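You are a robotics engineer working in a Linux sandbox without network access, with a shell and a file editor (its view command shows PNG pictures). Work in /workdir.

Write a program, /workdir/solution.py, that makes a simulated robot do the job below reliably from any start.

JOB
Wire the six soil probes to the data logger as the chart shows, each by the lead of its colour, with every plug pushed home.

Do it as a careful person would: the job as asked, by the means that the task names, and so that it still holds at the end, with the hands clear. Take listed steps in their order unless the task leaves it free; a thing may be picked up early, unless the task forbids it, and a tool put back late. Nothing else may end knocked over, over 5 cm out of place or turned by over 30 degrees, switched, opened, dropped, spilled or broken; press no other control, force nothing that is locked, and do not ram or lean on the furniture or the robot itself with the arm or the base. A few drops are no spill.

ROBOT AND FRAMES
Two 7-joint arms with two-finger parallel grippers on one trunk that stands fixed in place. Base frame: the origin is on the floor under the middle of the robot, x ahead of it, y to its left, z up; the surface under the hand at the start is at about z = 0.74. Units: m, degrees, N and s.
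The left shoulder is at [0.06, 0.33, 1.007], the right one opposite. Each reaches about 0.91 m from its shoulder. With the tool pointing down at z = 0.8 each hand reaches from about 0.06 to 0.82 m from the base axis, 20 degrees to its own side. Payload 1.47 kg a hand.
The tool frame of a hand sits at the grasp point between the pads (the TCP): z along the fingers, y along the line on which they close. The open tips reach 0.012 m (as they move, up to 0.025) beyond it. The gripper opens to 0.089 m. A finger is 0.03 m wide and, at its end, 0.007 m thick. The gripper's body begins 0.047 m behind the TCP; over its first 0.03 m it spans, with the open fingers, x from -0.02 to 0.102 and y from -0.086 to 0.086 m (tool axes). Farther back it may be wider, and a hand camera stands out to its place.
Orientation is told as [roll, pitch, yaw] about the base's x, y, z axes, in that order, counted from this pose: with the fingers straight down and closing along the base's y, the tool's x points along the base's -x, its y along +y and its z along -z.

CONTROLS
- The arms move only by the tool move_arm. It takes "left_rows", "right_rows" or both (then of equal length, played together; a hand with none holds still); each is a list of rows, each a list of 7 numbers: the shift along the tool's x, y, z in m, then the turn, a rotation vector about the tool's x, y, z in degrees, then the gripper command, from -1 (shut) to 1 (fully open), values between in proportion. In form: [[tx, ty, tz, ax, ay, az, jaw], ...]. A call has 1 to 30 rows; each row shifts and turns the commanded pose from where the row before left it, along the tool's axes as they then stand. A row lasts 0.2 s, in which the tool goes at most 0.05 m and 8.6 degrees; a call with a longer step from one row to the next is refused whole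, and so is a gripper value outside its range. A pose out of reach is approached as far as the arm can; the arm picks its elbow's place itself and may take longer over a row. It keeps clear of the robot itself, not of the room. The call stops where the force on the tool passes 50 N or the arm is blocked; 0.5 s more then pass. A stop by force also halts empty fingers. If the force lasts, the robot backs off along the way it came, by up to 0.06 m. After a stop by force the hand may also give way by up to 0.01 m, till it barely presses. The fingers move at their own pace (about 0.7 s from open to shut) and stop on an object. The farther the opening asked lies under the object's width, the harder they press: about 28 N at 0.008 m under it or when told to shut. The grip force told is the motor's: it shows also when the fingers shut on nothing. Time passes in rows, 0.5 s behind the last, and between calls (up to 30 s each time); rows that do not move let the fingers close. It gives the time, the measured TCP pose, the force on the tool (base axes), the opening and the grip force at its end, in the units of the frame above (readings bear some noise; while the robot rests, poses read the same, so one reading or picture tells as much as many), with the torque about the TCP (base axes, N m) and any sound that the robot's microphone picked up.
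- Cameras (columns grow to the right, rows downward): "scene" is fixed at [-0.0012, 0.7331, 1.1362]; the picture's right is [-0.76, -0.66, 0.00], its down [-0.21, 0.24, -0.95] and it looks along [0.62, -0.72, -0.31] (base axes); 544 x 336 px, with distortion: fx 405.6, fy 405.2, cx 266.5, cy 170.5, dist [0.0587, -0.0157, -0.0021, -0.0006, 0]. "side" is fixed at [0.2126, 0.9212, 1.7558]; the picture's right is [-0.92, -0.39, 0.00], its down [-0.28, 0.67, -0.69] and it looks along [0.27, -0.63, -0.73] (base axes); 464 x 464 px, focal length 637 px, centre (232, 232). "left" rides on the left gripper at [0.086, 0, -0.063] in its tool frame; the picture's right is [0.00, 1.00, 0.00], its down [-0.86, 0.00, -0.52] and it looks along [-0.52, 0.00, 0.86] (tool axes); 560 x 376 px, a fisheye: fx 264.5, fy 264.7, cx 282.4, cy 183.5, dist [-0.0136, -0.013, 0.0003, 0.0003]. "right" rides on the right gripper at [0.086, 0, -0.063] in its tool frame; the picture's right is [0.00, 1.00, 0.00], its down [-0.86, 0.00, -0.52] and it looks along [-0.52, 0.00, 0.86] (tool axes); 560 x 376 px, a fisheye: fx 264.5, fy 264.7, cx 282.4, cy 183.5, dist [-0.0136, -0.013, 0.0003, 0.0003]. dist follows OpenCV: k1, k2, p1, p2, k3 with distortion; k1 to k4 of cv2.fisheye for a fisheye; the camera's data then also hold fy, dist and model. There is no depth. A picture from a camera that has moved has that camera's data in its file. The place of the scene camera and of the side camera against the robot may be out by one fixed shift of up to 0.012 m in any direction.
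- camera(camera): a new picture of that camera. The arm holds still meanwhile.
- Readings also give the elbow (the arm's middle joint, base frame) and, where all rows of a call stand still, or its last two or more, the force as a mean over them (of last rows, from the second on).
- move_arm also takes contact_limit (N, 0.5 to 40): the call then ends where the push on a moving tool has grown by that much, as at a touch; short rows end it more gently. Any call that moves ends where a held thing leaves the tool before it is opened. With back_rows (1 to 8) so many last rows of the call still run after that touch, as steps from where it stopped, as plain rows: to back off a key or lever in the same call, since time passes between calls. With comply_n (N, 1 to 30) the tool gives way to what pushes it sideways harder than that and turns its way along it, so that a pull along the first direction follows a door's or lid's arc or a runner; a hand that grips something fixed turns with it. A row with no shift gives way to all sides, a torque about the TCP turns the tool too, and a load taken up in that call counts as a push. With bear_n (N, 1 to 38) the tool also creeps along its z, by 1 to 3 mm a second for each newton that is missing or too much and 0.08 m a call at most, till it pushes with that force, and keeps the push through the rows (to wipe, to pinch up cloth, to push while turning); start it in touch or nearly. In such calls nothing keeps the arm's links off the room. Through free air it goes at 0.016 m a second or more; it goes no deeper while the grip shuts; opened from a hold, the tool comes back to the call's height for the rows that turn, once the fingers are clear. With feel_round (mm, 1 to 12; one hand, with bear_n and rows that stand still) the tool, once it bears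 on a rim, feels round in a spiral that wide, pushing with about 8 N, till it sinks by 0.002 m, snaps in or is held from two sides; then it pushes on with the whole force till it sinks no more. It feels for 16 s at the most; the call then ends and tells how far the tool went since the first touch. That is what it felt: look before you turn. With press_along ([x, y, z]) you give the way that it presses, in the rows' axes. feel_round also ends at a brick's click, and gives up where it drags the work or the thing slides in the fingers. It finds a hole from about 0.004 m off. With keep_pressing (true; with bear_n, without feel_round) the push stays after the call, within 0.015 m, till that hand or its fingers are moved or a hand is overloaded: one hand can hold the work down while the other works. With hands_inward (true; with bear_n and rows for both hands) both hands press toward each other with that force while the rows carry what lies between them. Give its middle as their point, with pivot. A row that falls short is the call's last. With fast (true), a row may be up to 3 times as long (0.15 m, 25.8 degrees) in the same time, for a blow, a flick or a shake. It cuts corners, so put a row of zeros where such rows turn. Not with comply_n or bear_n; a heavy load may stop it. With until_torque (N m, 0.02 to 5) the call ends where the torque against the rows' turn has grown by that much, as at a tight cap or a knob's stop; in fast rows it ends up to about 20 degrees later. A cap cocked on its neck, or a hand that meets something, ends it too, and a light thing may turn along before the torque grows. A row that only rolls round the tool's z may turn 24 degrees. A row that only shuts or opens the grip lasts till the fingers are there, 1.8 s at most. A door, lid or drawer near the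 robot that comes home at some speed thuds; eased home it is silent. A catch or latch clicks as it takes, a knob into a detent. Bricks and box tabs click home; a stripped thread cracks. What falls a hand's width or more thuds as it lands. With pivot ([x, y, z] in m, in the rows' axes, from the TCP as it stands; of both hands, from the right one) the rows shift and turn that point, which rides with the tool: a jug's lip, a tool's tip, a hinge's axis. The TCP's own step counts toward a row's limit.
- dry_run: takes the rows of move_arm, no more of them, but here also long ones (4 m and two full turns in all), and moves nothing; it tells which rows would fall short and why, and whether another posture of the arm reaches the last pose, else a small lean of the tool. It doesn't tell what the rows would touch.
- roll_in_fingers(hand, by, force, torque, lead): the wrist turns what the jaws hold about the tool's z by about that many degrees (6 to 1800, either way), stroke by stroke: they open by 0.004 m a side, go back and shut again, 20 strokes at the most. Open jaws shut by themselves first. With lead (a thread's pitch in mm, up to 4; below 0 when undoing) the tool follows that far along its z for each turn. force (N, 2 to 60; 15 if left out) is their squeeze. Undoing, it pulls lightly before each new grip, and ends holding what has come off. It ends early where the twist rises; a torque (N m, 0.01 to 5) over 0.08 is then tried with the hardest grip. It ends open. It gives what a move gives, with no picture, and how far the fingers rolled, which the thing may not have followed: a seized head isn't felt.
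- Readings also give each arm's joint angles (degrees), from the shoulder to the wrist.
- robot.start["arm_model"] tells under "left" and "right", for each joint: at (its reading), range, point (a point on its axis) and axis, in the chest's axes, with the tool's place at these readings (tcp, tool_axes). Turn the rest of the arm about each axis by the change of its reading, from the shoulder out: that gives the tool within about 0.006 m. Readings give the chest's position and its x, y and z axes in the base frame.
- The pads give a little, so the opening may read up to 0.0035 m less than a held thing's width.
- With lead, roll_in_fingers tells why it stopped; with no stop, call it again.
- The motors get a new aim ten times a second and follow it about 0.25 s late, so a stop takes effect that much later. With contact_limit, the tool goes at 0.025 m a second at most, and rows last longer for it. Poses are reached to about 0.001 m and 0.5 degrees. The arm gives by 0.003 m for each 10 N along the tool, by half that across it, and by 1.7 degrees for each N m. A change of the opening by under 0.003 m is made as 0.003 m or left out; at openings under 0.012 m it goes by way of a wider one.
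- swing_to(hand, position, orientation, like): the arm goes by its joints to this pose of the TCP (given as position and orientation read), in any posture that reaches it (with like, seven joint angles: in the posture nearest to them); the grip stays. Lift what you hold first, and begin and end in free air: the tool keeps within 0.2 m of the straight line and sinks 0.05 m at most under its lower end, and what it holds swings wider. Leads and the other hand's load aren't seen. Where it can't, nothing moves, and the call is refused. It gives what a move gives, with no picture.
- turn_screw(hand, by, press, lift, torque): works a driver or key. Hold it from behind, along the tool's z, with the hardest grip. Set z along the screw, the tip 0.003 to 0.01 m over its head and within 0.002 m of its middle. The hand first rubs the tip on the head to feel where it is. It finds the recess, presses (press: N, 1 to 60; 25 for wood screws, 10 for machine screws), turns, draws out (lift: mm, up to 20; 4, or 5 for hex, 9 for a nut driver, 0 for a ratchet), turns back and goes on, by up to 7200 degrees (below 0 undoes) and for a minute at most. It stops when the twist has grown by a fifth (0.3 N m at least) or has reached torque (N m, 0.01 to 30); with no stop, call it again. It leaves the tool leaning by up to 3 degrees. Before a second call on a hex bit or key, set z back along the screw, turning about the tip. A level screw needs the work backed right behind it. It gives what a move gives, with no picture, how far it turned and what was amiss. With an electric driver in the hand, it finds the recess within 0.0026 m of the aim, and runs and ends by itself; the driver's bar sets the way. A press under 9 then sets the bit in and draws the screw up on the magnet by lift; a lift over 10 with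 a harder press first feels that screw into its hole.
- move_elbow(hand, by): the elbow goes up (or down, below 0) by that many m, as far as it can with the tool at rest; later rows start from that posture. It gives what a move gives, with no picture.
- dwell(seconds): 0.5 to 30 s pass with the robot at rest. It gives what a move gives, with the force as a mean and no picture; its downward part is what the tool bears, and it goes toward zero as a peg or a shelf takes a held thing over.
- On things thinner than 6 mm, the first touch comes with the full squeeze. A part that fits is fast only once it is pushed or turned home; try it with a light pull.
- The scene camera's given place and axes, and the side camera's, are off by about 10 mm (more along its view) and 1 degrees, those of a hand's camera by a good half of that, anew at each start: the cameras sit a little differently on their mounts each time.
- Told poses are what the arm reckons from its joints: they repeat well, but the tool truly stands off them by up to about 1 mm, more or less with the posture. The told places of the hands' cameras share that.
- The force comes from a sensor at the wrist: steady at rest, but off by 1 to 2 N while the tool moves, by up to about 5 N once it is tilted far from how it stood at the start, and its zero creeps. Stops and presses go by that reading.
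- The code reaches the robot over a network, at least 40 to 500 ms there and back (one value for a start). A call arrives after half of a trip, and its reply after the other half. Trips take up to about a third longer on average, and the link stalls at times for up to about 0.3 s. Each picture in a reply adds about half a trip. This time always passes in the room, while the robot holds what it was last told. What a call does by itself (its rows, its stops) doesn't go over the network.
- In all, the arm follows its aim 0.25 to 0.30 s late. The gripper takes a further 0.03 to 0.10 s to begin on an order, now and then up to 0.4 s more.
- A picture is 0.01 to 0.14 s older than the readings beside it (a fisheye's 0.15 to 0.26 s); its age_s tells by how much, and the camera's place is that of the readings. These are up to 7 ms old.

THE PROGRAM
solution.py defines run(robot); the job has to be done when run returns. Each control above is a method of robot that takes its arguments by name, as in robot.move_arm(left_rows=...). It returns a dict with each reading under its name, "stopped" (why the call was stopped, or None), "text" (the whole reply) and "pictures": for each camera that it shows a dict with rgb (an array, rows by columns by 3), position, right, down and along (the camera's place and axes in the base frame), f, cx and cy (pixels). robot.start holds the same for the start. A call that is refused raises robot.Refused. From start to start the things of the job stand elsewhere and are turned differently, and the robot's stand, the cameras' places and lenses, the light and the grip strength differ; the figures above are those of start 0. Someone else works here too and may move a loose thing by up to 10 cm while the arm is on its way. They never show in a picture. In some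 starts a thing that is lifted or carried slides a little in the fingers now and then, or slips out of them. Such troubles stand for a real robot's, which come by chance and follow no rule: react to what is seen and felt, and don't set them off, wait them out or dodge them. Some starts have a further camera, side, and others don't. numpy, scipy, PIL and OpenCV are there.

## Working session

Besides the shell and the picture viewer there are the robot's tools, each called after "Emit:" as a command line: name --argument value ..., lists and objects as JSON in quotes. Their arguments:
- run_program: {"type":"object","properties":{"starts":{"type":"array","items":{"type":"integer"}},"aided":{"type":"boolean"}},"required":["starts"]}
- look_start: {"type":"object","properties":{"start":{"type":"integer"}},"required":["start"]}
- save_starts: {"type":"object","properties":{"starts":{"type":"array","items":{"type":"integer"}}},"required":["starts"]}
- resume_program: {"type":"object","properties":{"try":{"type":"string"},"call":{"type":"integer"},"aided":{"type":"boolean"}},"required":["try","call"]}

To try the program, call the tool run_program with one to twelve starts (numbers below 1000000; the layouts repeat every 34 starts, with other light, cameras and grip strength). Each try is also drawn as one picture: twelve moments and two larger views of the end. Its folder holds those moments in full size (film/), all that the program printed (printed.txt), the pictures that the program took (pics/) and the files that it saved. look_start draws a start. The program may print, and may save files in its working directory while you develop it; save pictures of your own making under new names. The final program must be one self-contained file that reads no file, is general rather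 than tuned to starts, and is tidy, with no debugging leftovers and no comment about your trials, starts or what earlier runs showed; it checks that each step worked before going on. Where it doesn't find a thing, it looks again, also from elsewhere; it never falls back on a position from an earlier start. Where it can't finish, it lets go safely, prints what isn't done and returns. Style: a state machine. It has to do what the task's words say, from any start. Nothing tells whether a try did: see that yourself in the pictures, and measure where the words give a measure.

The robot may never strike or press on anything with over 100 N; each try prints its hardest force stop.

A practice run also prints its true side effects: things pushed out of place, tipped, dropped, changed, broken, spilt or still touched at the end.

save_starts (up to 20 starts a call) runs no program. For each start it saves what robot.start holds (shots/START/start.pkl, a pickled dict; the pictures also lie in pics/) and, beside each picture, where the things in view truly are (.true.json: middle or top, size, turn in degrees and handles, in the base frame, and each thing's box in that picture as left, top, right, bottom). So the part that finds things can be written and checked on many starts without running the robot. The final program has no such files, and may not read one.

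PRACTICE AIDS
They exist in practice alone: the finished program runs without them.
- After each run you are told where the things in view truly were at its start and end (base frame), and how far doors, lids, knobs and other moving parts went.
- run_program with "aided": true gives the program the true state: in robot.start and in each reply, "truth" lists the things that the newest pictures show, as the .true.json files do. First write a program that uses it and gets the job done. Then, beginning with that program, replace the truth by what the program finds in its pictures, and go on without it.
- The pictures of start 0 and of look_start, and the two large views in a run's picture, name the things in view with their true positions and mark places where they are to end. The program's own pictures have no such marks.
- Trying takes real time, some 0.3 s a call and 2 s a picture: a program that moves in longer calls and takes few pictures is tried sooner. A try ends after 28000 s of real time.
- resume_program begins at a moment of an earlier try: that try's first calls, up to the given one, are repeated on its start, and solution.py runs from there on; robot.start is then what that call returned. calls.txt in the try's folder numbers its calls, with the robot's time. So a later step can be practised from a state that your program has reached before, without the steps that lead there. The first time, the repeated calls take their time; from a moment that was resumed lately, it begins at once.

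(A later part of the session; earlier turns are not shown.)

```bash
cd /workdir && cat src/p7_job.py
```

```text
# ---------------------------------------------------------------- the job

SURVEY_STATIONS = [  # from the logger: back and to the arm's own side; then height, lean and outward yaw
    (0.18, 0.00, 0.95, 45, 0), (0.17, 0.02, 0.92, 20, 25), (0.16, 0.17, 0.93, 35, 20), (0.14, 0.12, 0.92, 0, 10),
    (0.17, 0.13, 0.94, -20, 20), (0.17, 0.03, 0.92, 0, 50), (0.20, 0.03, 0.94, -10, 85)]
TABLE_STATIONS = SURVEY_STATIONS[3:]
STATION_SHIFTS = np.array([[0, 0, 0], [-0.03, 0.05, 0.02], [0.02, -0.04, 0.01]])
PLUG_GAPS = (0.0115, 0.0138)  # what the gripper reads with a barrel, and nothing else, between its pads
STANDOFF = 0.04
BEARING_DOWN = 6.5  # newtons
MOST_TROUBLES = 8


class State(Enum):
    SURVEY = auto()    # find the boxes, read the chart, find the plugs
    PLAN = auto()      # choose the next plug, its socket and the arm
    SEARCH = auto()    # look for plugs that are missing
    LOOK = auto()      # see the plug afresh from above
    GRIP = auto()
    CARRY = auto()
    AIM = auto()       # measure the socket and the plug in the hand
    FEEL = auto()      # find the hole with the pin
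    REGRIP = auto()    # take hold behind the barrel, which would slide in the fingers under the push
    PUSH = auto()
    RELEASE = auto()
    PUT_DOWN = auto()  # lay the plug where it can be gripped better
    RECOVER = auto()
    INSPECT = auto()
    FINISH = auto()
    END = auto()


class Job:
    """The state machine. The method of a state's name does its step and returns the next state."""

    def __init__(self, robot):
        readings = dict(robot.start)
        self.arms = {hand: Arm(robot, hand, readings) for hand in HANDS}
        self.arm = self.arms["left"]  # the arm at work; the other one is parked
        self.middle = np.array([0.62, 0.05, TABLE_Z])  # where the work centres, until the logger is found
        self.bench = self.route = None
        self.held = None  # the plug in the hand's frame
        self.overhead = None  # the last view of the plug from above
        self.unloaded = None  # what the force sensor reads just before the pin touches
        self.failed = None  # the state that ran into the last trouble
        self.troubles = self.searches = 0

    def step(self, state):
        try:
            return getattr(self, state.name.lower())()
        except Trouble as trouble:
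            print(f"{state.name}: {trouble}")
            self.troubles, self.failed = self.troubles + 1, state
            if state is State.FINISH:
                return State.END
            return State.RECOVER if self.troubles < MOST_TROUBLES else State.FINISH

    # ------------------------------------------------------------ looking about

    def engage(self, arm, posture, place, axes, rest=0):
        """Brings an empty hand to a pose in free air, with the other hand out of its way."""
        if arm is not self.arm:
            self.arm.park(parking(self.arm.side, self.middle))
            self.arm = arm
        arm.adopt(posture, place, axes)
        arm.travel(place, axes, rest)

    def tour(self, arm, stations, shift):
        """The views from these stations."""
        for back, aside, z, lean, yaw in stations:
            place = at_height(self.middle + [-back, arm.side * aside, 0], z) + shift
            least = arm.side * arm.model.azimuth(place) + (45 if arm.hand == "right" else 30) * DEG
            axes = attitude(arm.side * max(yaw * DEG, least), lean * DEG)
            place = arm.model.within_reach(place, axes)
            if arm is self.arm and back != stations[0][0]:
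                arm.travel(place, axes, rest=3)
            else:
                self.engage(arm, ELBOW_UP[arm.hand], place, axes, rest=3)
            yield arm.look()

    def find_the_boxes(self):
        arm, boxes, views = self.arms["right"], {}, []
        for x, y in ((0.45, 0.04), (0.43, 0.14), (0.45, -0.06), (0.39, 0.08), (0.50, 0.0)):
            self.engage(arm, ELBOW_UP["right"], np.array([x, y, 1.0]), attitude(0, 45 * DEG), rest=3)
            views.append(arm.look())
            loggers = find_boxes(views[-1], "logger")
            if loggers:
                self.middle = boxes.setdefault(LOGGER, loggers[0]).middle
                for planter in find_boxes(views[-1], "planter"):
                    boxes.setdefault(LOGGER + (1 if planter.middle[1] < self.middle[1] else -1), planter)
            if len(boxes) == 3:
                return [boxes[i] for i in range(3)], views
        raise Trouble("the logger and the planters are not all in sight")

    def survey(self):
        boxes, chart_views = self.find_the_boxes()
        shift = STATION_SHIFTS[self.troubles % len(STATION_SHIFTS)]
        tours = {hand: list(self.tour(arm, SURVEY_STATIONS, shift)) for hand, arm in self.arms.items()}
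        views = chart_views + tours["right"] + tours["left"]
        boxes, mounts, misses = calibrate(views, boxes)
        if np.median(np.concatenate(misses)) > 0.6:
            raise Trouble("the views of the sockets don't agree")
        points = table_grid(boxes)[::4, ::4]
        for hand, arm in self.arms.items():
            table = np.vstack([view.sample(points)[open_table(view, points, boxes)] for view in tours[hand]])
            arm.mount, arm.grey = mounts[hand], np.median(np.log(table + 6), 0)
        for view in views:
            view.grey = self.arms[view.hand].grey
        for box in boxes:
            box.labels = learn_labels(views, box)
        sockets = read_chart(chart_views + [tour[0] for tour in tours.values()], boxes)
        if sockets is None:
            raise Trouble("the chart can't be read")
        self.bench = Bench(self.arms, boxes, sockets)
        plugs = [plug for tour in tours.values() for view in tour[-len(TABLE_STATIONS):]
                 for plug in self.bench.update(view)]
        self.bench.front = min([plug.middle[0] for plug in plugs if plug.score > 0.85], default=self.bench.front)
        return State.PLAN

    def search(self):
        if self.searches >= 2 * len(STATION_SHIFTS):
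            return State.FINISH
        arm = self.arm if self.searches % 2 == 0 else self.arms[HANDS[self.arm.hand == HANDS[0]]]
        shift = STATION_SHIFTS[self.searches // 2]
        self.searches += 1
        for view in self.tour(arm, TABLE_STATIONS, shift):
            if self.bench.update(view):
                break
        return State.PLAN

    def track(self, view, number):
        """Measures a box's place anew. Returns how far it has moved."""
        box, filled = self.bench.boxes[number], self.bench.filled(number)
        found = track_box(view, box, filled) or track_box(view, search_box(view, box), filled)
        if found is None:
            raise Trouble(f"the sockets of a {box.kind} are not in sight")
        self.bench.boxes[number] = found
        return norm(found.sockets - box.sockets).max()

    # ------------------------------------------------------------ from the table into a socket

    def plan(self):
        if all(socket.done for socket in self.bench.sockets):
            return State.INSPECT
        move = self.bench.next_move()
        if move is None:
            return State.SEARCH
        self.bench.setbacks[move[0].colour] += 1
        self.route = self.bench.route(*move)
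        return State.LOOK

    def look(self):
        bench, route = self.bench, self.route
        place, axes = bench.grip_pose(route.plug, route.grip)
        self.engage(route.arm, route.posture, at_height(place, TRAVEL_Z), axes, rest=3)
        bench.stance = route.arm, route.posture
        if abs(self.arm.gap - GRIP_GAP) > 0.002:
            self.arm.set_gap(GRIP_GAP)
        self.overhead = self.arm.look()
        bench.forget(route.plug)
        plugs = [plug for plug in bench.update(self.overhead)
                 if plug.colour == route.plug.colour and norm(plug.middle - route.plug.middle) < 0.02]
        if not plugs:
            return State.PLAN
        plug = fit_plug([self.overhead], plugs[0], np.array([0.01, 0.01, 0.0005, 0.3, 0.02]))
        self.route = bench.route(plug, route.socket)
        same_way = bench.stance == (self.route.arm, self.route.posture) and abs(wrap(plug.yaw - route.plug.yaw)) < 0.5
        return State.GRIP if same_way else State.LOOK

    def grip(self):
        bench, route, arm = self.bench, self.route, self.arm
        place, axes = bench.grip_pose(route.plug, route.grip)
        arm.move((at_height(place, TRAVEL_Z), axes), (place + 0.1 * UP, axes))
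        arm.move((place + 0.04 * UP, axes), rest=2, contact_limit=6)
        plug = fit_plug([self.overhead, arm.look()], route.plug, np.array([0.005, 0.005, 0.001, 0.2, 0.05]))
        if plug.score < 0.5 or norm(plug.middle - route.plug.middle) > 0.006:
            raise Trouble(f"the {plug.colour} plug is not where it was")
        plug = bench.resting(plug)
        place, axes = bench.grip_pose(plug, route.grip)
        arm.move((place + 0.018 * UP, axes), contact_limit=6)
        if not arm.feel_toward(place + 0.006 * UP, 4, 0.002):
            arm.feel_toward(place - 0.003 * UP, 4, 0.0008)
        arm.shift(0.0007 * UP)
        if arm.place[2] - place[2] > 0.006:
            raise Trouble(f"the fingers don't get down beside the {plug.colour} plug")
        arm.set_gap(0)
        if arm.gap > PLUG_GAPS[1]:
            arm.set_gap(GRIP_GAP)
            arm.move((place + 0.0045 * UP, axes))
            arm.set_gap(0)
        bench.forget(plug)
        held = plug.seen_from(arm.place, hand_frame(arm.axes))
        self.held = replace(held, middle=held.middle * [1, 0, 1], yaw=0.0)
        if not PLUG_GAPS[0] < arm.gap < PLUG_GAPS[1]:
            raise Trouble(f"the fingers don't hold the {plug.colour} plug alone")
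        self.first_sight = self.see_held(arm.look())
        return State.CARRY if route.spot is None else State.PUT_DOWN

    def see_held(self, view):
        """The plug as the view shows it between the fingers, in the hand's frame."""
        place, frame = self.arm.place, hand_frame(self.arm.axes)
        expected = self.held.seen_from(-place @ frame, frame.T)
        return fit_plug([view], expected, np.array([0.005, 0.001, 0.001, 0.03, 0.1])).seen_from(place, frame)

    def socket_pose(self, depth):
        return self.bench.socket_pose(self.route.socket, self.held, self.route.roll, depth)

    def carry(self):
        self.arm.move(*self.bench.carry_path(self.arm.pose, self.socket_pose(-STANDOFF)), rest=3, contact_limit=6)
        return State.AIM

    def aim(self):
        view = self.arm.look()
        if self.track(view, self.route.socket.box) > 0.015:
            return State.CARRY
        sight = self.see_held(view)
        print("  held", self.held.middle * 1000, self.held.rise / DEG, "first", self.first_sight.middle * 1000, self.first_sight.rise / DEG, self.first_sight.score, "now", sight.middle * 1000, sight.rise / DEG, sight.score)
        return State.FEEL

    def feel(self):
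        arm, inward = self.arm, self.bench.boxes[self.route.socket.box].inward
        before, axes = self.socket_pose(-0.004)
        arm.move((before, axes), rest=2, contact_limit=6)
        self.unloaded = arm.force
        for width in (3, 6):
            arm.play([], rest=3, bear_n=5, feel_round=width, press_along=(inward @ axes).tolist())
            print("  depth", (arm.place - before) @ inward - 0.004, (arm.place - before) @ np.cross(inward, UP), (arm.place - before)[2])
            if (arm.place - before) @ inward > 0.0105:
                return State.REGRIP
            arm.move((before, axes))
        raise Trouble(f"the {self.held.colour} plug doesn't find its socket")

    def regrip(self):
        arm, socket = self.arm, self.route.socket
        box = self.bench.boxes[socket.box]
        aside = (arm.place + hand_frame(arm.axes) @ self.held.tip - self.bench.place_of(socket)) @ box.across
        place, axes = self.bench.push_pose(socket, self.route.roll)
        arm.set_gap(GRIP_GAP)
        self.held = None
        arm.move((place + aside * box.across, axes), rest=2, contact_limit=6)
        self.unloaded = arm.force
        arm.set_gap(0)
        return State.PUSH

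    def push(self):
        """Pushes in short steps till the plug snaps in, bearing down on it so that the box stays in place."""
        arm, box = self.arm, self.bench.boxes[self.route.socket.box]
        start, arm.heard = arm.place, ""
        for advance in (0.002, 0.004) + 8 * (0.0025,):
            load = arm.force - self.unloaded
            ease = np.clip(load @ box.across / 3000, -0.001, 0.001) * box.across
            down = np.clip((BEARING_DOWN - load[2]) / 2500, -0.001, 0.0025) * UP
            arm.press(advance * box.inward + ease - down)
            if "snap" in arm.heard:
                return State.RELEASE
            if (arm.place - start) @ box.inward > 0.013 or -load @ box.inward > 28:
                break
        raise Trouble(f"the {self.route.socket.colour} plug doesn't go home")

    def release(self):
        bench, arm, socket = self.bench, self.arm, self.route.socket
        arm.set_gap(GRIP_GAP)
        self.held, socket.done, self.searches = None, True, 0
        bench.setbacks[socket.colour] = 0
        inward = bench.boxes[socket.box].inward
        arm.aim = arm.pose
        arm.move((arm.place - 0.003 * inward, arm.axes), (arm.place + 0.04 * UP - 0.02 * inward, arm.axes), rest=2)
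        self.track(arm.look(), socket.box)
        return State.PLAN

    # ------------------------------------------------------------ setbacks and the end

    def put_down(self):
        bench, arm, spot = self.bench, self.arm, self.route.spot
        place, axes = bench.grip_pose(spot, self.route.grip)
        arm.move(*bench.carry_path(arm.pose, (place + 0.015 * UP, axes)), contact_limit=6)
        arm.feel_toward(place + 0.001 * UP, 3, 0.001)
        arm.set_gap(GRIP_GAP)
        self.held = None
        bench.loose[spot.colour].insert(0, replace(spot, score=1.0, crowding=0.0))
        self.route = bench.route(bench.loose[spot.colour][0], self.route.socket)
        return State.LOOK

    def recover(self):
        """Lays down what the hand still holds, and looks at the table again."""
        bench, arm, route = self.bench, self.arm, self.route
        if self.held is not None and arm.gap > 0.008:
            if bench.box_distance(arm.place) < 0.05 and arm.place[2] > bench.table_z + SOCKET_HEIGHT:
                arm.play(arm.steps((arm.place - 0.03 * bench.boxes[route.socket.box].inward, arm.axes)), contact_limit=8)
            if self.failed not in (State.PUT_DOWN, State.RECOVER):
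                plug = replace(route.plug, middle=at_height(arm.place, route.plug.middle[2]), yaw=attitude_angles(arm.axes)[0])
                relay = bench.relay_route(plug, route.socket, [(0, arm, route.posture, route.grip, arm.pose)])
                self.route = replace(route, spot=relay.spot if relay else route.plug)
                return State.PUT_DOWN
            arm.feel_toward(at_height(arm.place, bench.table_z + FINGER_DEPTH), 4, 0.002)
        self.held = None
        if arm.gap < GRIP_GAP - 0.002:
            arm.set_gap(GRIP_GAP)
        arm.rise()
        if bench is None:
            return State.SURVEY
        bench.update(arm.look())
        return State.PLAN

    def inspect(self):
        return State.FINISH

    def finish(self):
        arm = self.arm
        arm.set_gap(GRIP_GAP)
        arm.park(parking(arm.side, self.middle))
        if self.bench is None:
            print("Not done: no probe is wired.")
        else:
            for socket in self.bench.sockets:
                if not socket.done:
                    print(f"Not done: the {socket.colour} lead is not plugged into its {self.bench.boxes[socket.box].kind}.")
        return State.END


def run(robot):
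    job, state = Job(robot), State.SURVEY
    while state is not State.END:
        state = job.step(state)
```

```bash
cd /workdir && cat src/p5_arm.py && cat x_exp.py && cat src/dev_wrap.py && cat build.sh
```

```text
# ---------------------------------------------------------------- the arms

FULL_GAP = 0.0888
TRAVEL_Z = 0.93


@dataclass(frozen=True)
class Posture:
    """A side for the elbow: its swivel, the span that counts as this side, and joint angles in degrees."""
    swivel: float
    span: tuple
    joints: tuple


ELBOW_IN = Posture(-60 * DEG, (-85 * DEG, -42 * DEG), (106, 52, -98, 106, 50, 86))
ELBOW_UP = {  # the right elbow never goes outward, as the wall is close on that side
    "right": Posture(-25 * DEG, (-42 * DEG, -14 * DEG), (107, 18, -83, 110, 19, 68)),
    "left": Posture(10 * DEG, (-6 * DEG, 35 * DEG), (25, 5, 5, 111, 0, 66)),
}


class Kinematics:
    """Where the elbow and the wrist stand for a pose of the tool.

    The swivel tells the elbow's place round the line from shoulder to wrist: 0 is on top, below 0 inward.
    """

    def __init__(self, start, hand):
        model = start["arm_model"][hand]
        points, axes = np.array(model["point"]), unit(np.array(model["axis"]))
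        self.side = 1 if hand == "left" else -1
        self.shoulder = points[0] + start["chest position"]
        self.upper_arm, self.forearm = norm(points[3] - points[0]), norm(points[4] - points[3])
        self.crank = np.arccos(abs(unit(points[4] - points[3]) @ axes[4]))
        self.hand_length = abs((model["tcp"] - points[4]) @ axes[6])
        self.hand_offset = norm(np.cross(model["tcp"] - points[4], axes[6]))

    def azimuth(self, place):
        return np.arctan2(place[1] - self.shoulder[1], place[0] - self.shoulder[0])

    def solve(self, place, axes, swivel):
        """The last joint's angle, the distance from shoulder to wrist, and the elbow's place."""
        fingers = axes[:, 2]
        top = place - self.hand_length * fingers - self.shoulder
        offset = unit(top)
        for _ in range(8):
            wrist = top - self.hand_offset * offset
            line, stretch = unit(wrist), norm(wrist)
            outward = unit(np.array([-line[1], line[0], 0]))
            bulge = np.cos(swivel) * np.cross(line, outward) + np.sin(swivel) * self.side * outward
            bend = np.arccos(np.clip((stretch ** 2 + self.forearm ** 2 - self.upper_arm ** 2)
                                     / (2 * stretch * self.forearm), -1, 1))
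            ahead = np.cos(bend + self.crank) * line - np.sin(bend + self.crank) * bulge
            offset = unit(ahead - (ahead @ fingers) * fingers)
        elbow = self.shoulder + wrist - self.forearm * (np.cos(bend) * line - np.sin(bend) * bulge)
        return -self.side * np.arctan2(offset @ axes[:, 1], -offset @ axes[:, 0]) % (2 * np.pi) - np.pi, stretch, elbow

    def within_reach(self, place, axes):
        """The place, drawn in toward the shoulder as far as it takes to get there with ease."""
        inward = unit(at_height(self.shoulder - place, 0))
        while self.solve(place, axes, 0)[1] > 0.6:
            place = place + 0.01 * inward
        return place

    def whole_turns(self, start, start_joint, goal, goal_joint):
        """The whole turns that the wrist's stop adds to the short way from one pose to another."""
        short_way = wrap(attitude_angles(goal[1])[0] - attitude_angles(start[1])[0])
        sweep = self.azimuth(goal[0]) - self.azimuth(start[0])
        return round((self.side * (goal_joint - start_joint) + sweep - short_way) / (2 * np.pi))


class Arm:
    """One arm with its gripper and camera. `readings` is shared by both arms and kept up to date."""

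    def __init__(self, robot, hand, readings):
        self.robot, self.hand, self.readings = robot, hand, readings
        self.model = Kinematics(robot.start, hand)
        self.side = self.model.side
        self.jaw = 1.0
        self.mount, self.grey = np.zeros(6), np.zeros(3)
        self.heard = ""
        self.aim = self.pose  # the commanded pose; the measured one scatters round it

    def _read(self, name):
        return np.array(self.readings[f"{self.hand}_{name}"], float)

    @property
    def place(self):
        return self._read("position")

    @property
    def axes(self):
        return Rotation.from_euler("xyz", self._read("orientation"), degrees=True).as_matrix() @ FINGERS_DOWN

    @property
    def pose(self):
        return self.place, self.axes

    @property
    def joints(self):
        return np.radians(self._read("joint angles"))

    @property
    def swivel(self):
        pose, elbow = self.pose, self._read("elbow")
        return min(np.arange(-100, 90, 5) * DEG, key=lambda swivel: norm(self.model.solve(*pose, swivel)[2] - elbow))

    @property
    def force(self):
        return self._read("contact_force")

    @property
    def gap(self):
        return float(self._read("finger_gap"))

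    def _call(self, control, **arguments):
        """Returns whether the control ran to its end."""
        try:
            reply = control(**arguments)
        except self.robot.Refused as refusal:
            raise Trouble(f"the {self.hand} arm refused a move ({refusal})") from refusal
        self.readings.update(reply)
        self.heard += "".join(line for line in reply["text"].splitlines() if line.startswith("heard"))
        return not reply["stopped"]

    def play(self, steps, rest=0, loaded=False, **options):
        """Runs steps (shift and turn in the tool's axes), then rests. False if it was stopped."""
        rows = [[*map(float, step), self.jaw] for step in [*steps, *np.zeros((rest, 6))]]
        ended = all(self._call(self.robot.move_arm, **{f"{self.hand}_rows": rows[i:i + 30]}, **options)
                    for i in range(0, len(rows), 30))
        place, axes = self.aim
        for step in steps:
            place, axes = place + axes @ step[:3], axes @ Rotation.from_rotvec(step[3:], degrees=True).as_matrix()
        trust = 0.0 if ended and loaded else 0.25 if ended and self.is_at(place, axes, 0.002) else 1.0
        turn = Rotation.from_matrix(self.axes @ axes.T).as_rotvec()
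        self.aim = place + trust * (self.place - place), Rotation.from_rotvec(trust * turn).as_matrix() @ axes
        return ended

    def steps(self, *poses, stride=0.04, turns=0):
        """Steps through the poses. Each turn goes the short way, the first plus so many whole turns."""
        place, angles, steps = self.aim[0], attitude_angles(self.aim[1]), []
        for goal, axes in poses:
            change = wrap(attitude_angles(axes) - angles) + [2 * np.pi * turns, 0, 0]
            count = int(max(1, np.ceil(norm(goal - place) / stride), np.ceil(np.abs(change).sum() / (8.4 * DEG))))
            for i in range(count):
                before, after = (attitude(*(angles + change * k / count)) for k in (i, i + 1))
                steps.append([*(goal - place) @ before / count,
                              *Rotation.from_matrix(before.T @ after).as_rotvec(degrees=True)])
            place, angles, turns = goal, angles + change, 0
        return steps

    def is_at(self, place, axes, within=0.006):
        return norm(self.place - place) < within and Rotation.from_matrix(self.axes.T @ axes).magnitude() < 3 * DEG

    def move(self, *poses, stride=0.04, turns=0, rest=0, **options):
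        """Goes through the poses and checks that it got to the last."""
        if not self.play(self.steps(*poses, stride=stride, turns=turns), rest, **options):
            raise Trouble(f"the {self.hand} arm was stopped on its way")
        if not self.is_at(*poses[-1]):
            self.play(self.steps(poses[-1], stride=stride), rest, **options)
        if not self.is_at(*poses[-1]):
            raise Trouble(f"the {self.hand} arm fell short of its goal")

    def feel_toward(self, place, force, stride):
        """Creeps toward a place. Returns whether it touched something on the way."""
        return not self.play(self.steps((place, self.aim[1]), stride=stride), contact_limit=force)

    def shift(self, by, **options):
        self.move((self.aim[0] + by, self.aim[1]), **options)

    def press(self, by):
        """Shifts the commanded pose of a hand that pushes on something."""
        self.play(self.steps((self.aim[0] + by, self.aim[1]), stride=0.003), rest=1, loaded=True)

    def set_gap(self, gap):
        self.jaw = 2 * gap / FULL_GAP - 1
        self.play([], rest=1)

    def rise(self):
        if self.place[2] < TRAVEL_Z - 0.02:
            self.move((at_height(self.place, TRAVEL_Z), self.axes))

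    def travel(self, place, axes, rest=0):
        """Takes the empty hand to a pose in free air, turning the way that its wrist allows."""
        self.rise()
        self.move((place, axes), turns=self.turns_to(place, axes, self.swivel), rest=rest)

    def turns_to(self, place, axes, swivel):
        last_joint = self.model.solve(place, axes, swivel)[0]
        return self.model.whole_turns(self.pose, self.joints[6], (place, axes), last_joint)

    def take_posture(self, posture, last_joint):
        """Swings the empty hand to a place in free air where the elbow can change sides."""
        self.rise()
        place = np.array([0.48, 0.08 * self.side, 0.98])
        last_joint = np.clip(last_joint, -135 * DEG, 135 * DEG)
        turn = last_joint - self.model.solve(place, attitude(0), posture.swivel)[0]
        axes, like = attitude(self.side * turn), [*posture.joints, last_joint / DEG]
        orientation = Rotation.from_matrix(axes @ FINGERS_DOWN).as_euler("xyz", degrees=True)
        if not self._call(self.robot.swing_to, hand=self.hand, position=place.tolist(),
                          orientation=orientation.tolist(), like=[float(angle) for angle in like]):
            self.aim = self.pose
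            raise Trouble(f"the {self.hand} arm was stopped in a swing")
        self.aim = place, axes

    def adopt(self, posture, place, axes):
        """Puts the elbow on the posture's side, unless it is there, for work at this pose."""
        if not posture.span[0] <= self.swivel <= posture.span[1]:
            self.take_posture(posture, self.model.solve(place, axes, posture.swivel)[0])

    def park(self, place):
        """Takes the empty hand out of the other's way. The right elbow goes inward, away from the wall."""
        axes = attitude(self.model.azimuth(place) - self.side * np.sign(self.joints[6]) * 45 * DEG)
        if self.hand == "right":
            self.adopt(ELBOW_IN, place, axes)
        self.travel(place, axes)

    def look(self):
        return View(self.robot.camera(camera=self.hand)["pictures"][self.hand], self.hand, self.mount, self.grey)




def run(robot):
    job, state = _unsnap(robot, *{29: ('022_start29', 70), 36: ('022_start36', 69), 25: ('022_start25', 95)}[ST]); state = State.REGRIP
    for k in range(3):
        state = job.step(state); job.arm.look()
    print(job.bench.boxes[job.route.socket.box].middle, job.bench.boxes[job.route.socket.box].yaw / DEG)


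# DEV ONLY
import pickle as _pickle, time as _time, contextlib as _ctx, traceback as _tb, sys as _sys
class _Logged:
    def __init__(s, robot):
        s._r = robot; s.start = robot.start; s.Refused = robot.Refused; s.log = []; s._keep('start', {}, robot.start)
    def _keep(s, name, k, r):
        c = dict(r); c['pictures'] = {h: {a: (cv2.imencode('.png', np.ascontiguousarray(b))[1] if a == 'rgb' else b) for a, b in p.items()} for h, p in (r.get('pictures') or {}).items() if h in HANDS}
        s.log.append((name, k, c))
    def __getattr__(s, name):
        f = getattr(s._r, name)
        def call(**k):
            try: r = f(**k)
            except s._r.Refused as e:
                s.log.append((name, k, str(e))); print(f'  #{len(s.log)-1} {name} REFUSED {e}'); raise
            s._keep(name, k, r); n = len(s.log) - 1
            h = k.get('hand') or ('left' if 'left_rows' in k else 'right')
            if name == 'camera': print(f'  #{n} camera {k["camera"]}')
            elif name == 'dry_run': print(f'  #{n} dry', r['text'][:300].replace('\n', ' | '))
            else:
                extra = [l[:60] for l in r['text'].split('\n') if not l.startswith(('left_', 'right_', 'chest', 'time_s')) and 'joints allow' not in l]
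                print(f'  #{n} {name[:5]} {h[0]} {len(k.get(h+"_rows", []))}', r[h+'_position'], r[h+'_orientation'], 'q', np.round(r[h+'_joint angles']).astype(int).tolist(), 'F', r[h+'_contact_force'], 'gap', r[h+'_finger_gap'], 't', r['time_s'], '>> ' + ' | '.join(extra) if extra else '')
            return r
        return call
import os as _os, zlib as _zlib, io as _io
class _P(_pickle.Pickler):
    def persistent_id(s, o):
        if isinstance(o, _Logged): return 'robot'
        if isinstance(o, dict) and 'left_position' in o: return 'readings'
        if isinstance(o, np.ndarray) and o.dtype == float and o.ndim == 3 and o.shape[1] > 200: return ('points', o[0, 0].copy(), o.shape)
        if isinstance(o, State): return ('state', o.name)
        if isinstance(o, type) and o.__module__ == Job.__module__: return ('class', o.__name__)
class _U(_pickle.Unpickler):
    def persistent_load(s, p):
        if p == 'robot': return s.robot
        if p == 'readings': return s.readings
        if p[0] == 'state': return State[p[1]]
        if p[0] == 'class': return globals()[p[1]]
        return grid(p[1], heading(0), heading(np.pi / 2), np.arange(p[2][1]) * MAP_STEP, np.arange(p[2][0]) * MAP_STEP)
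def _snap(job, state):
    _os.makedirs('snap', exist_ok=True); b = _io.BytesIO(); _P(b).dump((job, state, list((k, v) for k, v in job.arm.readings.items() if k != 'pictures')))
    open(f'snap/{len(job.arm.robot.log) - 1}.pkl', 'wb').write(_zlib.compress(b.getvalue(), 1))
def _unsnap(robot, run, call):
    u = _U(_io.BytesIO(_zlib.decompress(open(f'/workdir/runs/{run}/snap/{call}.pkl', 'rb').read()))); u.robot = robot; u.readings = {}
    job, state, items = u.load(); u.readings.update(items); return job, state
_step = Job.step
def _logged_step(s, state):
    r = s.route; t = _time.process_time(); np.set_printoptions(precision=4, suppress=True, linewidth=200)
    d = ''
    if state.name in ('LOOK', 'GRIP') and r:
        p = r.plug; d = f"{p.colour} {p.middle} yaw {p.yaw/DEG:.0f} sc {p.score:.2f} cr {p.crowding:.2f} > {r.socket.box}.{r.socket.number} {r.arm.hand} sw {r.posture.swivel/DEG:.0f} grip {r.grip} roll {r.roll/DEG:.0f}" + ('' if r.spot is None else f" spot {r.spot.middle} {r.spot.yaw/DEG:.0f}")
    if state.name == 'PLAN': d = ' '.join(f'[{b.middle[0]:.4f} {b.middle[1]:.4f} {b.middle[2]:.4f} {b.yaw/DEG:.1f}]' for b in s.bench.boxes)
    print(' ==', state.name, d, f'(cpu {t:.0f})')
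    _snap(s, state)
    return _step(s, state)
Job.step = _logged_step
_run = run
if 'RESUME' in globals():
    def _run(robot):
        job, state = _unsnap(robot, *RESUME[:2]); robot.log += [robot.log[0]] * RESUME[1]; n = 0
        while state is not State.END and n < RESUME[2]: state = job.step(state); n += 1
def run(robot):
    r = _Logged(robot); t = _time.time()
    with open('out.txt', 'w', buffering=1) as f, _ctx.redirect_stdout(f):
        try: _run(r)
        except Exception: _tb.print_exc(file=f)
    _pickle.dump(r.log, open('log.pkl', 'wb'))
    L = [l for l in open('out.txt') if not l.startswith(' ')]
    print(''.join(l for l in L if not l.startswith('Not done'))[-400:], sum(l.startswith('Not done') for l in L), 'not done', len(r.log), 'calls', round(_time.time() - t), 's')
#!/bin/bash
cd /workdir
cat src/p[1-9]*.py > sol.py
if [ "$1" = final ]; then cp sol.py solution.py
elif [ "$1" = resume ]; then (cat sol.py; echo "RESUME = ('$2', $3, ${4:-9999})"; cat src/dev_wrap.py) > solution.py
elif [ -n "$1" ]; then cat sol.py $1 src/dev_wrap.py > solution.py
else cat sol.py src/dev_wrap.py > solution.py; fi
python -m py_compile solution.py
```

```bash
cd /workdir && cat src/p1_geometry.py src/p2_sockets.py src/p3_plugs.py
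```

```text
"""Wires six soil probes to a data logger as the chart behind the logger shows.

The hand cameras find the sockets, the chart and the plugs. A state machine then takes one plug
after the other from the table, feels it into its socket and pushes it home.
Lengths are in metres and angles in radians, unless they are said to be in degrees.
"""
from dataclasses import dataclass, field, replace
from enum import Enum, auto

import cv2
import numpy as np
from scipy.ndimage import maximum_filter
from scipy.optimize import least_squares, linear_sum_assignment
from scipy.spatial.transform import Rotation
from scipy.special import expit

UP = np.array([0.0, 0.0, 1.0])
DEG = np.pi / 180
HANDS = ("right", "left")
FINGERS_DOWN = np.diag([-1.0, 1.0, -1.0])


class Trouble(Exception):
    """A step did not work."""


# ---------------------------------------------------------------- geometry

def wrap(angle):
    return (angle + np.pi) % (2 * np.pi) - np.pi


def norm(v):
    return np.linalg.norm(v, axis=-1)


def unit(v):
    return v / norm(v)[..., None]


def heading(yaw, rise=0.0):
    return np.array([np.cos(yaw) * np.cos(rise), np.sin(yaw) * np.cos(rise), np.sin(rise)])


def at_height(point, z):
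    return np.array([point[0], point[1], z])


def grid(origin, right, down, columns, rows):
    return origin + columns[None, :, None] * right + rows[:, None, None] * down


def attitude(yaw, lean=0.0, roll=0.0):
    """Tool axes: the fingers lean toward the heading, and the whole is rolled about the heading."""
    return Rotation.from_euler("ZXY", [yaw, roll, -lean]).as_matrix() @ FINGERS_DOWN


def attitude_angles(axes):
    yaw, roll, pitch = Rotation.from_matrix(axes @ FINGERS_DOWN).as_euler("ZXY")
    return np.array([yaw, -pitch, roll])


class View:
    """A picture of a fisheye hand camera, with the camera's place."""

    def __init__(self, picture, hand, mount, grey=None):
        self.hand, self.grey = hand, grey
        self.rgb = np.asarray(picture["rgb"])
        self.focal = np.array([picture["f"], picture.get("fy", picture["f"])])
        self.centre = np.array([picture["cx"], picture["cy"]])
        self.dist = np.array(picture["dist"], float)
        self.told_place = np.array(picture["position"], float)
        self.told_axes = np.column_stack([picture["right"], picture["down"], picture["along"]])
        self.remount(mount)

    def remount(self, mount):
        """Corrects the told place by a shift and a turn in the camera's own axes."""
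        self.place = self.told_place + self.told_axes @ mount[:3]
        self.axes = self.told_axes @ Rotation.from_rotvec(mount[3:]).as_matrix()

    def _bent(self, angle):
        return angle * np.polyval([*self.dist[3::-1], 1.0], angle ** 2)

    def pixel(self, points):
        local = (points - self.place) @ self.axes
        radius = norm(local[..., :2]) + 1e-12
        scale = self._bent(np.arctan2(radius, local[..., 2])) / radius
        return local[..., :2] * scale[..., None] * self.focal + self.centre

    def ray(self, pixels):
        offset = (pixels - self.centre) / self.focal
        radius = angle = norm(offset) + 1e-12
        for _ in range(6):
            angle = angle + radius - self._bent(angle)
        sideways = offset * (np.sin(angle) / radius)[..., None]
        return np.concatenate([sideways, np.cos(angle)[..., None]], -1) @ self.axes.T

    def shows(self, points, margin=6):
        pixels = self.pixel(points)
        inside = (pixels > margin) & (pixels < np.array(self.rgb.shape[1::-1]) - margin)
        return inside.all(-1) & (norm((pixels - self.centre) / self.focal) < 1.0)

    def sample(self, points, image=None):
        pixels = self.pixel(points).astype(np.float32)
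        image = self.rgb if image is None else image
        return cv2.remap(image.astype(np.float32), pixels[..., 0], pixels[..., 1], cv2.INTER_LINEAR)


# ---------------------------------------------------------------- the logger and the planters

TABLE_Z = 0.74
SOCKET_HEIGHT = 0.045
LABEL_HEIGHT = 0.022  # over the socket
FACE_STEP = 0.0005
LOGGER = 1  # the boxes are listed from left to right


@dataclass
class Box:
    """The logger or a planter: its socket row's middle, and the yaw of the way into the sockets."""
    kind: str
    middle: np.ndarray
    yaw: float
    labels: list = field(default_factory=list)

    SHAPES = {  # sockets, their pitch, and the width, depth and height over all
        "logger": (6, 0.045, 0.285, 0.11, 0.088),
        "planter": (3, 0.070, 0.200, 0.11, 0.135),
    }

    @property
    def inward(self):
        return heading(self.yaw)

    @property
    def across(self):
        return heading(self.yaw - np.pi / 2)

    @property
    def sockets(self):
        count, pitch = self.SHAPES[self.kind][:2]
        return self.middle + np.outer((np.arange(count) - (count - 1) / 2) * pitch, self.across)

    @property
    def marks(self):
        """The sockets, then their labels."""
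        return np.vstack([self.sockets, self.sockets + LABEL_HEIGHT * UP])

    def moved(self, change):
        return replace(self, middle=self.middle + change[:3], yaw=self.yaw + change[3])

    def face(self, centre, half):
        """A square grid of points on the face."""
        span = np.arange(-round(half / FACE_STEP), round(half / FACE_STEP) + 1) * FACE_STEP
        return grid(centre, self.across, -UP, span, span)

    def distance(self, points):
        """How far the points are from the box; below zero inside it."""
        size = np.array(self.SHAPES[self.kind][2:])
        centre = self.middle + self.inward * size[1] / 2 + UP * (size[2] / 2 - SOCKET_HEIGHT)
        beyond = np.abs((points - centre) @ np.column_stack([self.across, self.inward, UP])) - size / 2
        return norm(np.maximum(beyond, 0)) + np.minimum(beyond.max(-1), 0)


def likeness(image, model):
    match = cv2.matchTemplate(image.astype(np.float32), model.astype(np.float32), cv2.TM_CCOEFF_NORMED)
    return np.pad(np.nan_to_num(match), len(model) // 2)


def ring_likeness(patch, kind, step):
    """How much each place of a head-on picture of a box's face looks like a socket's ring."""
    half = round(0.0105 / step)
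    radius = np.hypot(*np.mgrid[-half:half + 1, -half:half + 1]) * step
    ring, hole = (expit((r - radius) / 0.0007) for r in (0.008, 0.0026))
    if kind == "logger":
        image, model = patch.mean(2) / (patch.mean() + 1), ring - hole
    else:
        log = np.log(patch + 8)
        image = np.dstack([log[..., 0] - log[..., 2], 0.6 * log[..., 0]])
        model = np.dstack([ring - 0.6 * hole, -0.2 * ring - 0.6 * hole])
    return likeness(image, model)


def find_boxes(view, kind):
    """All boxes of a kind whose whole socket row is in view, the clearest first."""
    z = TABLE_Z + SOCKET_HEIGHT
    rings = []
    for x in np.arange(view.place[0] + 0.1, 0.88, 0.04):
        points = grid(np.array([x, view.place[1], z]), heading(-np.pi / 2), -UP,
                      np.arange(-0.5, 0.5, 0.001), np.arange(-0.04, 0.04, 0.001))
        match = ring_likeness(view.sample(points), kind, 0.001)
        for peak in zip(*np.nonzero((match > 0.62) & (match == maximum_filter(match, 9)))):
            ray = points[peak] - view.place
            place = view.place + ray * (z - view.place[2]) / ray[2]
            if abs(place[0] - x) < 0.03:
                rings.append((match[peak], place))
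    scores, places = [], []
    for score, place in sorted(rings, key=lambda ring: -ring[0]):
        if all(norm(place - other) > 0.008 for other in places):
            scores.append(score)
            places.append(place)
    count, pitch = Box.SHAPES[kind][:2]
    found = []
    for first in places:
        for last in places:
            span = last - first
            yaw = np.arctan2(span[0], -span[1])
            if abs(norm(span) / (pitch * (count - 1)) - 1) < 0.1 and abs(yaw) < 45 * DEG:
                misses = norm(np.linspace(first, last, count)[:, None] - np.array(places))
                if misses.min(1).max() < 0.006:
                    found.append((np.take(scores, misses.argmin(1)).mean(), Box(kind, (first + last) / 2, yaw)))
    return [box for _, box in sorted(found, key=lambda entry: -entry[0])]


def find_mark(view, box, place, reach, label=None):
    """The pixel of the socket ring, or of the given label, within reach of its expected place, or None."""
    ray = place - view.place
    if not view.shows(place) or unit(ray) @ box.inward < 0.4 or norm(ray) > 0.6:
        return None
    points = box.face(place, reach + 0.0125)
    patch = view.sample(points)
    match = ring_likeness(patch, box.kind, FACE_STEP) if label is None else likeness(patch.mean(2), label)
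    i, j = np.unravel_index(match.argmax(), match.shape)
    if match[i, j] < (0.72 if label is None else 0.82) or match[i - 1:i + 2, j - 1:j + 2].min() <= 0:
        return None
    down, right = ((a - c) / (2 * (a - 2 * b + c) - 1e-9)
                   for a, b, c in (match[i - 1:i + 2, j], match[i, j - 1:j + 2]))
    return view.pixel(points[i, j] + FACE_STEP * (right * box.across - down * UP))


def find_marks(view, box, reach, filled=()):
    """The numbers and the pixels of those of the box's marks that the view shows."""
    models = [None] * len(box.sockets) + box.labels
    pixels = [None if i in filled else find_mark(view, box, place, reach, model)
              for i, (place, model) in enumerate(zip(box.marks, models))]
    seen = [i for i, pixel in enumerate(pixels) if pixel is not None]
    return seen, np.array([pixels[i] for i in seen]).reshape(-1, 2)


def learn_labels(views, box):
    """Pictures of the labels over the sockets, which stay in sight when the sockets are filled."""
    labels = []
    for socket in box.sockets:
        patches = [view.sample(box.face(socket + LABEL_HEIGHT * UP, 0.012)).mean(2)
                   for view in views if find_mark(view, box, socket, 0.002) is not None]
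        if not patches:
            raise Trouble(f"a socket of a {box.kind} is not in sight")
        labels.append(np.median([(patch - patch.mean()) / (patch.std() + 1) for patch in patches], 0))
    return labels


def track_box(view, box, filled):
    """The box where the view shows it, if that is near where it was. Else None."""
    change = np.zeros(4)

    def misses(change):
        return view.pixel(box.moved(change).marks[seen]) - pixels

    for reach in (0.014, 0.004):
        seen, pixels = find_marks(view, box.moved(change), reach, filled)
        if len(seen) < 2:
            return None
        change = least_squares(lambda x: np.r_[misses(x).ravel() / 0.4, x / [0.01, 0.01, 0.0005, 0.02]],
                               change, loss="soft_l1", x_scale=0.001).x
    return box.moved(change) if np.median(norm(misses(change))) < 1.2 else None


def search_box(view, box):
    """The box at the place round about where its row of labels fits best."""
    best, found = 0, box
    offsets = np.round((box.sockets - box.middle) @ box.across * 1000).astype(int)
    sideways = np.arange(-0.27, 0.27, 0.001)
    for ahead in np.arange(-0.12, 0.121, 0.005):
        for turn in np.arange(-30, 31, 6) * DEG:
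            guess = box.moved([*ahead * box.inward, turn])
            strip = view.sample(grid(guess.middle + LABEL_HEIGHT * UP, guess.across, -UP, sideways,
                                     np.arange(-0.015, 0.0151, 0.001))).mean(2)
            match = sum(np.roll(likeness(strip, label[::2, ::2]).max(0), -offset)
                        for label, offset in zip(box.labels, offsets))
            if match.max() > best:
                best, found = match.max(), guess.moved([*sideways[match.argmax()] * guess.across, 0])
    return found


def calibrate(views, boxes):
    """Fits the boxes' places and the cameras' mounts to all views.

    Returns the boxes, the mounts by hand, and for each view the misses of its rings in pixels.
    """
    def unpack(x):
        mounts = dict(zip(HANDS, x[:12].reshape(2, 6)))
        for view in views:
            view.remount(mounts[view.hand])
        return [box.moved(change) for box, change in zip(boxes, x[12:].reshape(-1, 4))], mounts

    def misses(x):
        sockets = [box.sockets for box in unpack(x)[0]]
        return [np.vstack([view.pixel(row[seen]) - pixels for row, (seen, pixels) in zip(sockets, found)])
                for view, found in zip(views, rings)]

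    def residuals(x):
        return np.r_[np.vstack(misses(x)).ravel() / 0.4, x[:12] / np.tile(np.repeat([0.006, 0.012], 3), 2),
                     x[12:] / 0.05]

    x = np.zeros(12 + 4 * len(boxes))
    for reach in (0.016, 0.006, 0.003):
        fitted = unpack(x)[0]
        rings = [[find_marks(view, box, reach) for box in fitted] for view in views]
        x = least_squares(residuals, x, loss="cauchy", x_scale=0.001).x
    return *unpack(x), [norm(miss) for miss in misses(x)]


# ---------------------------------------------------------------- the plugs

BARREL_RADIUS = 0.0065
BARREL_HALF = 0.014
BOOT_LENGTH = 0.010
PIN_LENGTH = 0.014
PLUG_PROFILE = np.array([  # along the plug, and its radius there
    [-0.02, 0.0045], [-0.01, 0.007], [-0.003, 0.007], [0.003, 0.007], [0.01, 0.007], [0.02, 0.003], [0.026, 0.003]])
MAP_STEP = 0.0015
HUES = {  # log(red / green) and log(blue / green), counted from the grey of the table
    "red": (0.86, -0.07), "yellow": (0.10, -0.82), "green": (-0.57, -0.46),
    "blue": (-0.45, 0.57), "purple": (0.45, 0.75), "white": (0.0, 0.0),
}


@dataclass
class Plug:
    """The middle of a plug's barrel and the way that its pin points."""
    colour: str
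    middle: np.ndarray
    yaw: float
    rise: float = 0.0
    score: float = 0.0
    crowding: float = 0.0  # the share of the fingers' places beside it that other leads take up

    @property
    def axis(self):
        return heading(self.yaw, self.rise)

    @property
    def tip(self):
        return self.middle + self.axis * (BARREL_HALF + PIN_LENGTH)

    def distance(self, points):
        """How far the points are from the plug's boot, barrel and pin."""
        spine = self.middle + np.outer(PLUG_PROFILE[:, 0], self.axis)
        return (norm(points[..., None, :] - spine) - PLUG_PROFILE[:, 1]).min(-1)

    def moved(self, change):
        """Shifted forward, to the left and up, then turned by a yaw and a rise."""
        shift = np.column_stack([heading(self.yaw), heading(self.yaw + np.pi / 2), UP]) @ change[:3]
        return replace(self, middle=self.middle + shift, yaw=wrap(self.yaw + change[3]), rise=self.rise + change[4])

    def seen_from(self, place, frame):
        """The plug in the frame that has this origin and these axes."""
        x, y, z = self.axis @ frame
        return replace(self, middle=(self.middle - place) @ frame, yaw=np.arctan2(y, x), rise=np.arcsin(z))

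    def outline(self, eye, rays, blur):
        """How far each ray meets the plug's colour (barrel and cable), and how far its black boot."""
        slope = rays @ self.axis
        steep = np.sqrt(1 - slope ** 2)
        offset = self.middle - eye
        nearest = (slope * (rays @ offset) - offset @ self.axis) / steep ** 2
        miss = np.abs(np.cross(rays, self.axis) @ offset) / steep

        def meets(start, end, radius):
            inside = np.sqrt(np.maximum(radius ** 2 - miss ** 2, 0)) * np.abs(slope)
            return (expit((radius - miss) / blur) * expit(((nearest - start) * steep + inside) / blur)
                    * expit(((end - nearest) * steep + inside) / blur))

        back = -BARREL_HALF - BOOT_LENGTH
        barrel = meets(-BARREL_HALF, BARREL_HALF, BARREL_RADIUS)
        boot = meets(back, -BARREL_HALF, np.interp(nearest, [back, -BARREL_HALF], [0.003, 0.0045]))
        cable = meets(back - 0.02, back, 0.002)
        from_behind = slope > 0
        boot = boot * (1 - np.where(from_behind, cable, barrel))
        return np.maximum(barrel, cable) * (1 - boot), boot


def disc(diameter, step):
    size = 2 * round(diameter / step / 2) + 1
    return cv2.getStructuringElement(cv2.MORPH_ELLIPSE, (size, size))


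def ramp(values, low, high):
    return np.clip((values - low) / (high - low), 0, 1).astype(np.float32)


def table_grid(boxes):
    """Points over the table in front of the boxes, as high as the axis of a lying plug."""
    middle = boxes[LOGGER].middle - (SOCKET_HEIGHT - BARREL_RADIUS) * UP
    return grid(middle, heading(0), heading(np.pi / 2), np.arange(-0.33, 0.06, MAP_STEP), np.arange(-0.54, 0.54, MAP_STEP))


def open_table(view, points, boxes):
    """Which points the view shows steeply enough, and with no box in the way."""
    back = view.place - points
    visible = view.shows(points) & (unit(back)[..., 2] > 0.55)
    for box in boxes:
        for height in np.arange(0, 0.14, 0.025):
            visible &= box.distance(points + back * height / back[..., 2:]) > 0.004
    return visible


def colour_maps(view, points, step):
    """For a level grid of points: how far each shows each lead's colour, and the black of a boot."""
    log = (np.log(view.sample(points) + 6) - view.grey).astype(np.float32)
    red, blue = log[..., 0] - log[..., 1], log[..., 2] - log[..., 1]
    maps = {}
    for colour, (hue_red, hue_blue) in HUES.items():
        strength = hue_red ** 2 + hue_blue ** 2
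        if strength:
            along, aside = red * hue_red + blue * hue_blue, red * hue_blue - blue * hue_red
            maps[colour] = ramp((along - np.abs(aside)) / strength, 0.1, 0.7)
    light = cv2.GaussianBlur(log.mean(2), (0, 0), 0.0005 / step)
    around = cv2.medianBlur((50 * np.clip(light + 3, 0, 5)).astype(np.uint8), len(disc(0.04, step))) / 50 - 3
    maps["white"] = (ramp(cv2.morphologyEx(light, cv2.MORPH_TOPHAT, disc(0.021, step)), 0.06, 0.25)
                     * ramp(light - around, 0.02, 0.14) * ramp(np.hypot(red, blue), 0.4, 0.25))
    dark = cv2.morphologyEx(log.max(2), cv2.MORPH_BLACKHAT, disc(0.017, step))
    maps["black"] = ramp(dark, 0.3, 1.1) * ramp(np.hypot(red, blue), 0.9, 0.4)
    return maps


def distinct(plugs):
    """The best seen of the plugs that stand for the same thing, the best first."""
    kept = []
    for plug in sorted(plugs, key=lambda plug: -plug.score):
        if all(norm(plug.middle - other.middle) > 0.0125 for other in kept):
            kept.append(plug)
    return kept


def find_plugs(maps, points, step, colour):
    """The plugs of a colour in the maps of a grid whose columns follow x and whose rows follow y."""
    own, others = maps[colour], sum(maps[name] for name in HUES if name != colour)
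    rows, columns = np.nonzero(cv2.GaussianBlur(own, (0, 0), 0.003 / step) > 0.6)
    yaws = np.arange(0, 2 * np.pi, 10 * DEG)

    def share(image, along, aside):
        """For each place and yaw: a map's mean at these millimetres along and beside the plug."""
        offsets = np.add.outer(along, 1j * np.array(aside)).ravel() * np.exp(1j * yaws)[:, None] / (1000 * step)
        spots = np.round((columns + 1j * rows)[:, None, None] + offsets)
        return image[np.clip(spots.imag.astype(int), 0, points.shape[0] - 1),
                     np.clip(spots.real.astype(int), 0, points.shape[1] - 1)].mean(-1)

    barrel = share(own, np.linspace(-12, 12, 7), [-4, 0, 4])
    spill = (share(own, np.linspace(-12, 12, 5), [-11, 11]) + share(own, [-21, 21], [-5, 5])) / 2
    boot = 0.4 + 0.5 * ramp(share(maps["black"], [-22, -20, -18], [-1.5, 1.5]), 0.1, 0.7)
    scores = barrel * (1 - spill) * (boot + 0.1 * share(own, [-29, -33], [0]))
    crowding = share(others, np.linspace(-22, 10, 5), [-16, -12, -8, 8, 12, 16])
    return distinct([Plug(colour, points[rows[i], columns[i]], wrap(yaws[k]), 0.0, scores[i, k], crowding[i, k])
                     for i, k in enumerate(scores.argmax(1)) if scores[i, k] > 0.5])


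def fit_plug(views, plug, leeway):
    """Fits the plug's outline to the views. `leeway` is how far off it may be, as in Plug.moved.

    The score of the result is the share of the expected colour and black that the views show.
    """
    step, patches = 0.0006, []
    for view in views:
        points = grid(plug.middle, plug.axis, heading(plug.yaw + np.pi / 2),
                      np.arange(-0.05, 0.04, step), np.arange(-0.025, 0.025, step))
        maps, window = colour_maps(view, points, step), np.s_[21:-9, 20:-20]
        blur = 0.6 * norm(plug.middle - view.place) / view.focal[0]
        patches.append((view.place, unit(points[window] - view.place), blur,
                        np.array([maps[plug.colour][window], maps["black"][window]])))

    def compare(change):
        return [(np.array(plug.moved(change).outline(*sight)), seen) for *sight, seen in patches]

    def residuals(change):
        return np.r_[np.concatenate([(drawn - seen).ravel() for drawn, seen in compare(change)]), 2 * change / leeway]

    change = least_squares(residuals, np.zeros(5), x_scale=[0.001] * 3 + [0.05] * 2, ftol=1e-4, max_nfev=25).x
    shares = [(drawn * seen).sum((1, 2)) / (drawn ** 2).sum((1, 2)) for drawn, seen in compare(change)]
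    return replace(plug.moved(change), score=float(np.min(np.array(shares) @ [0.7, 0.3])))
```

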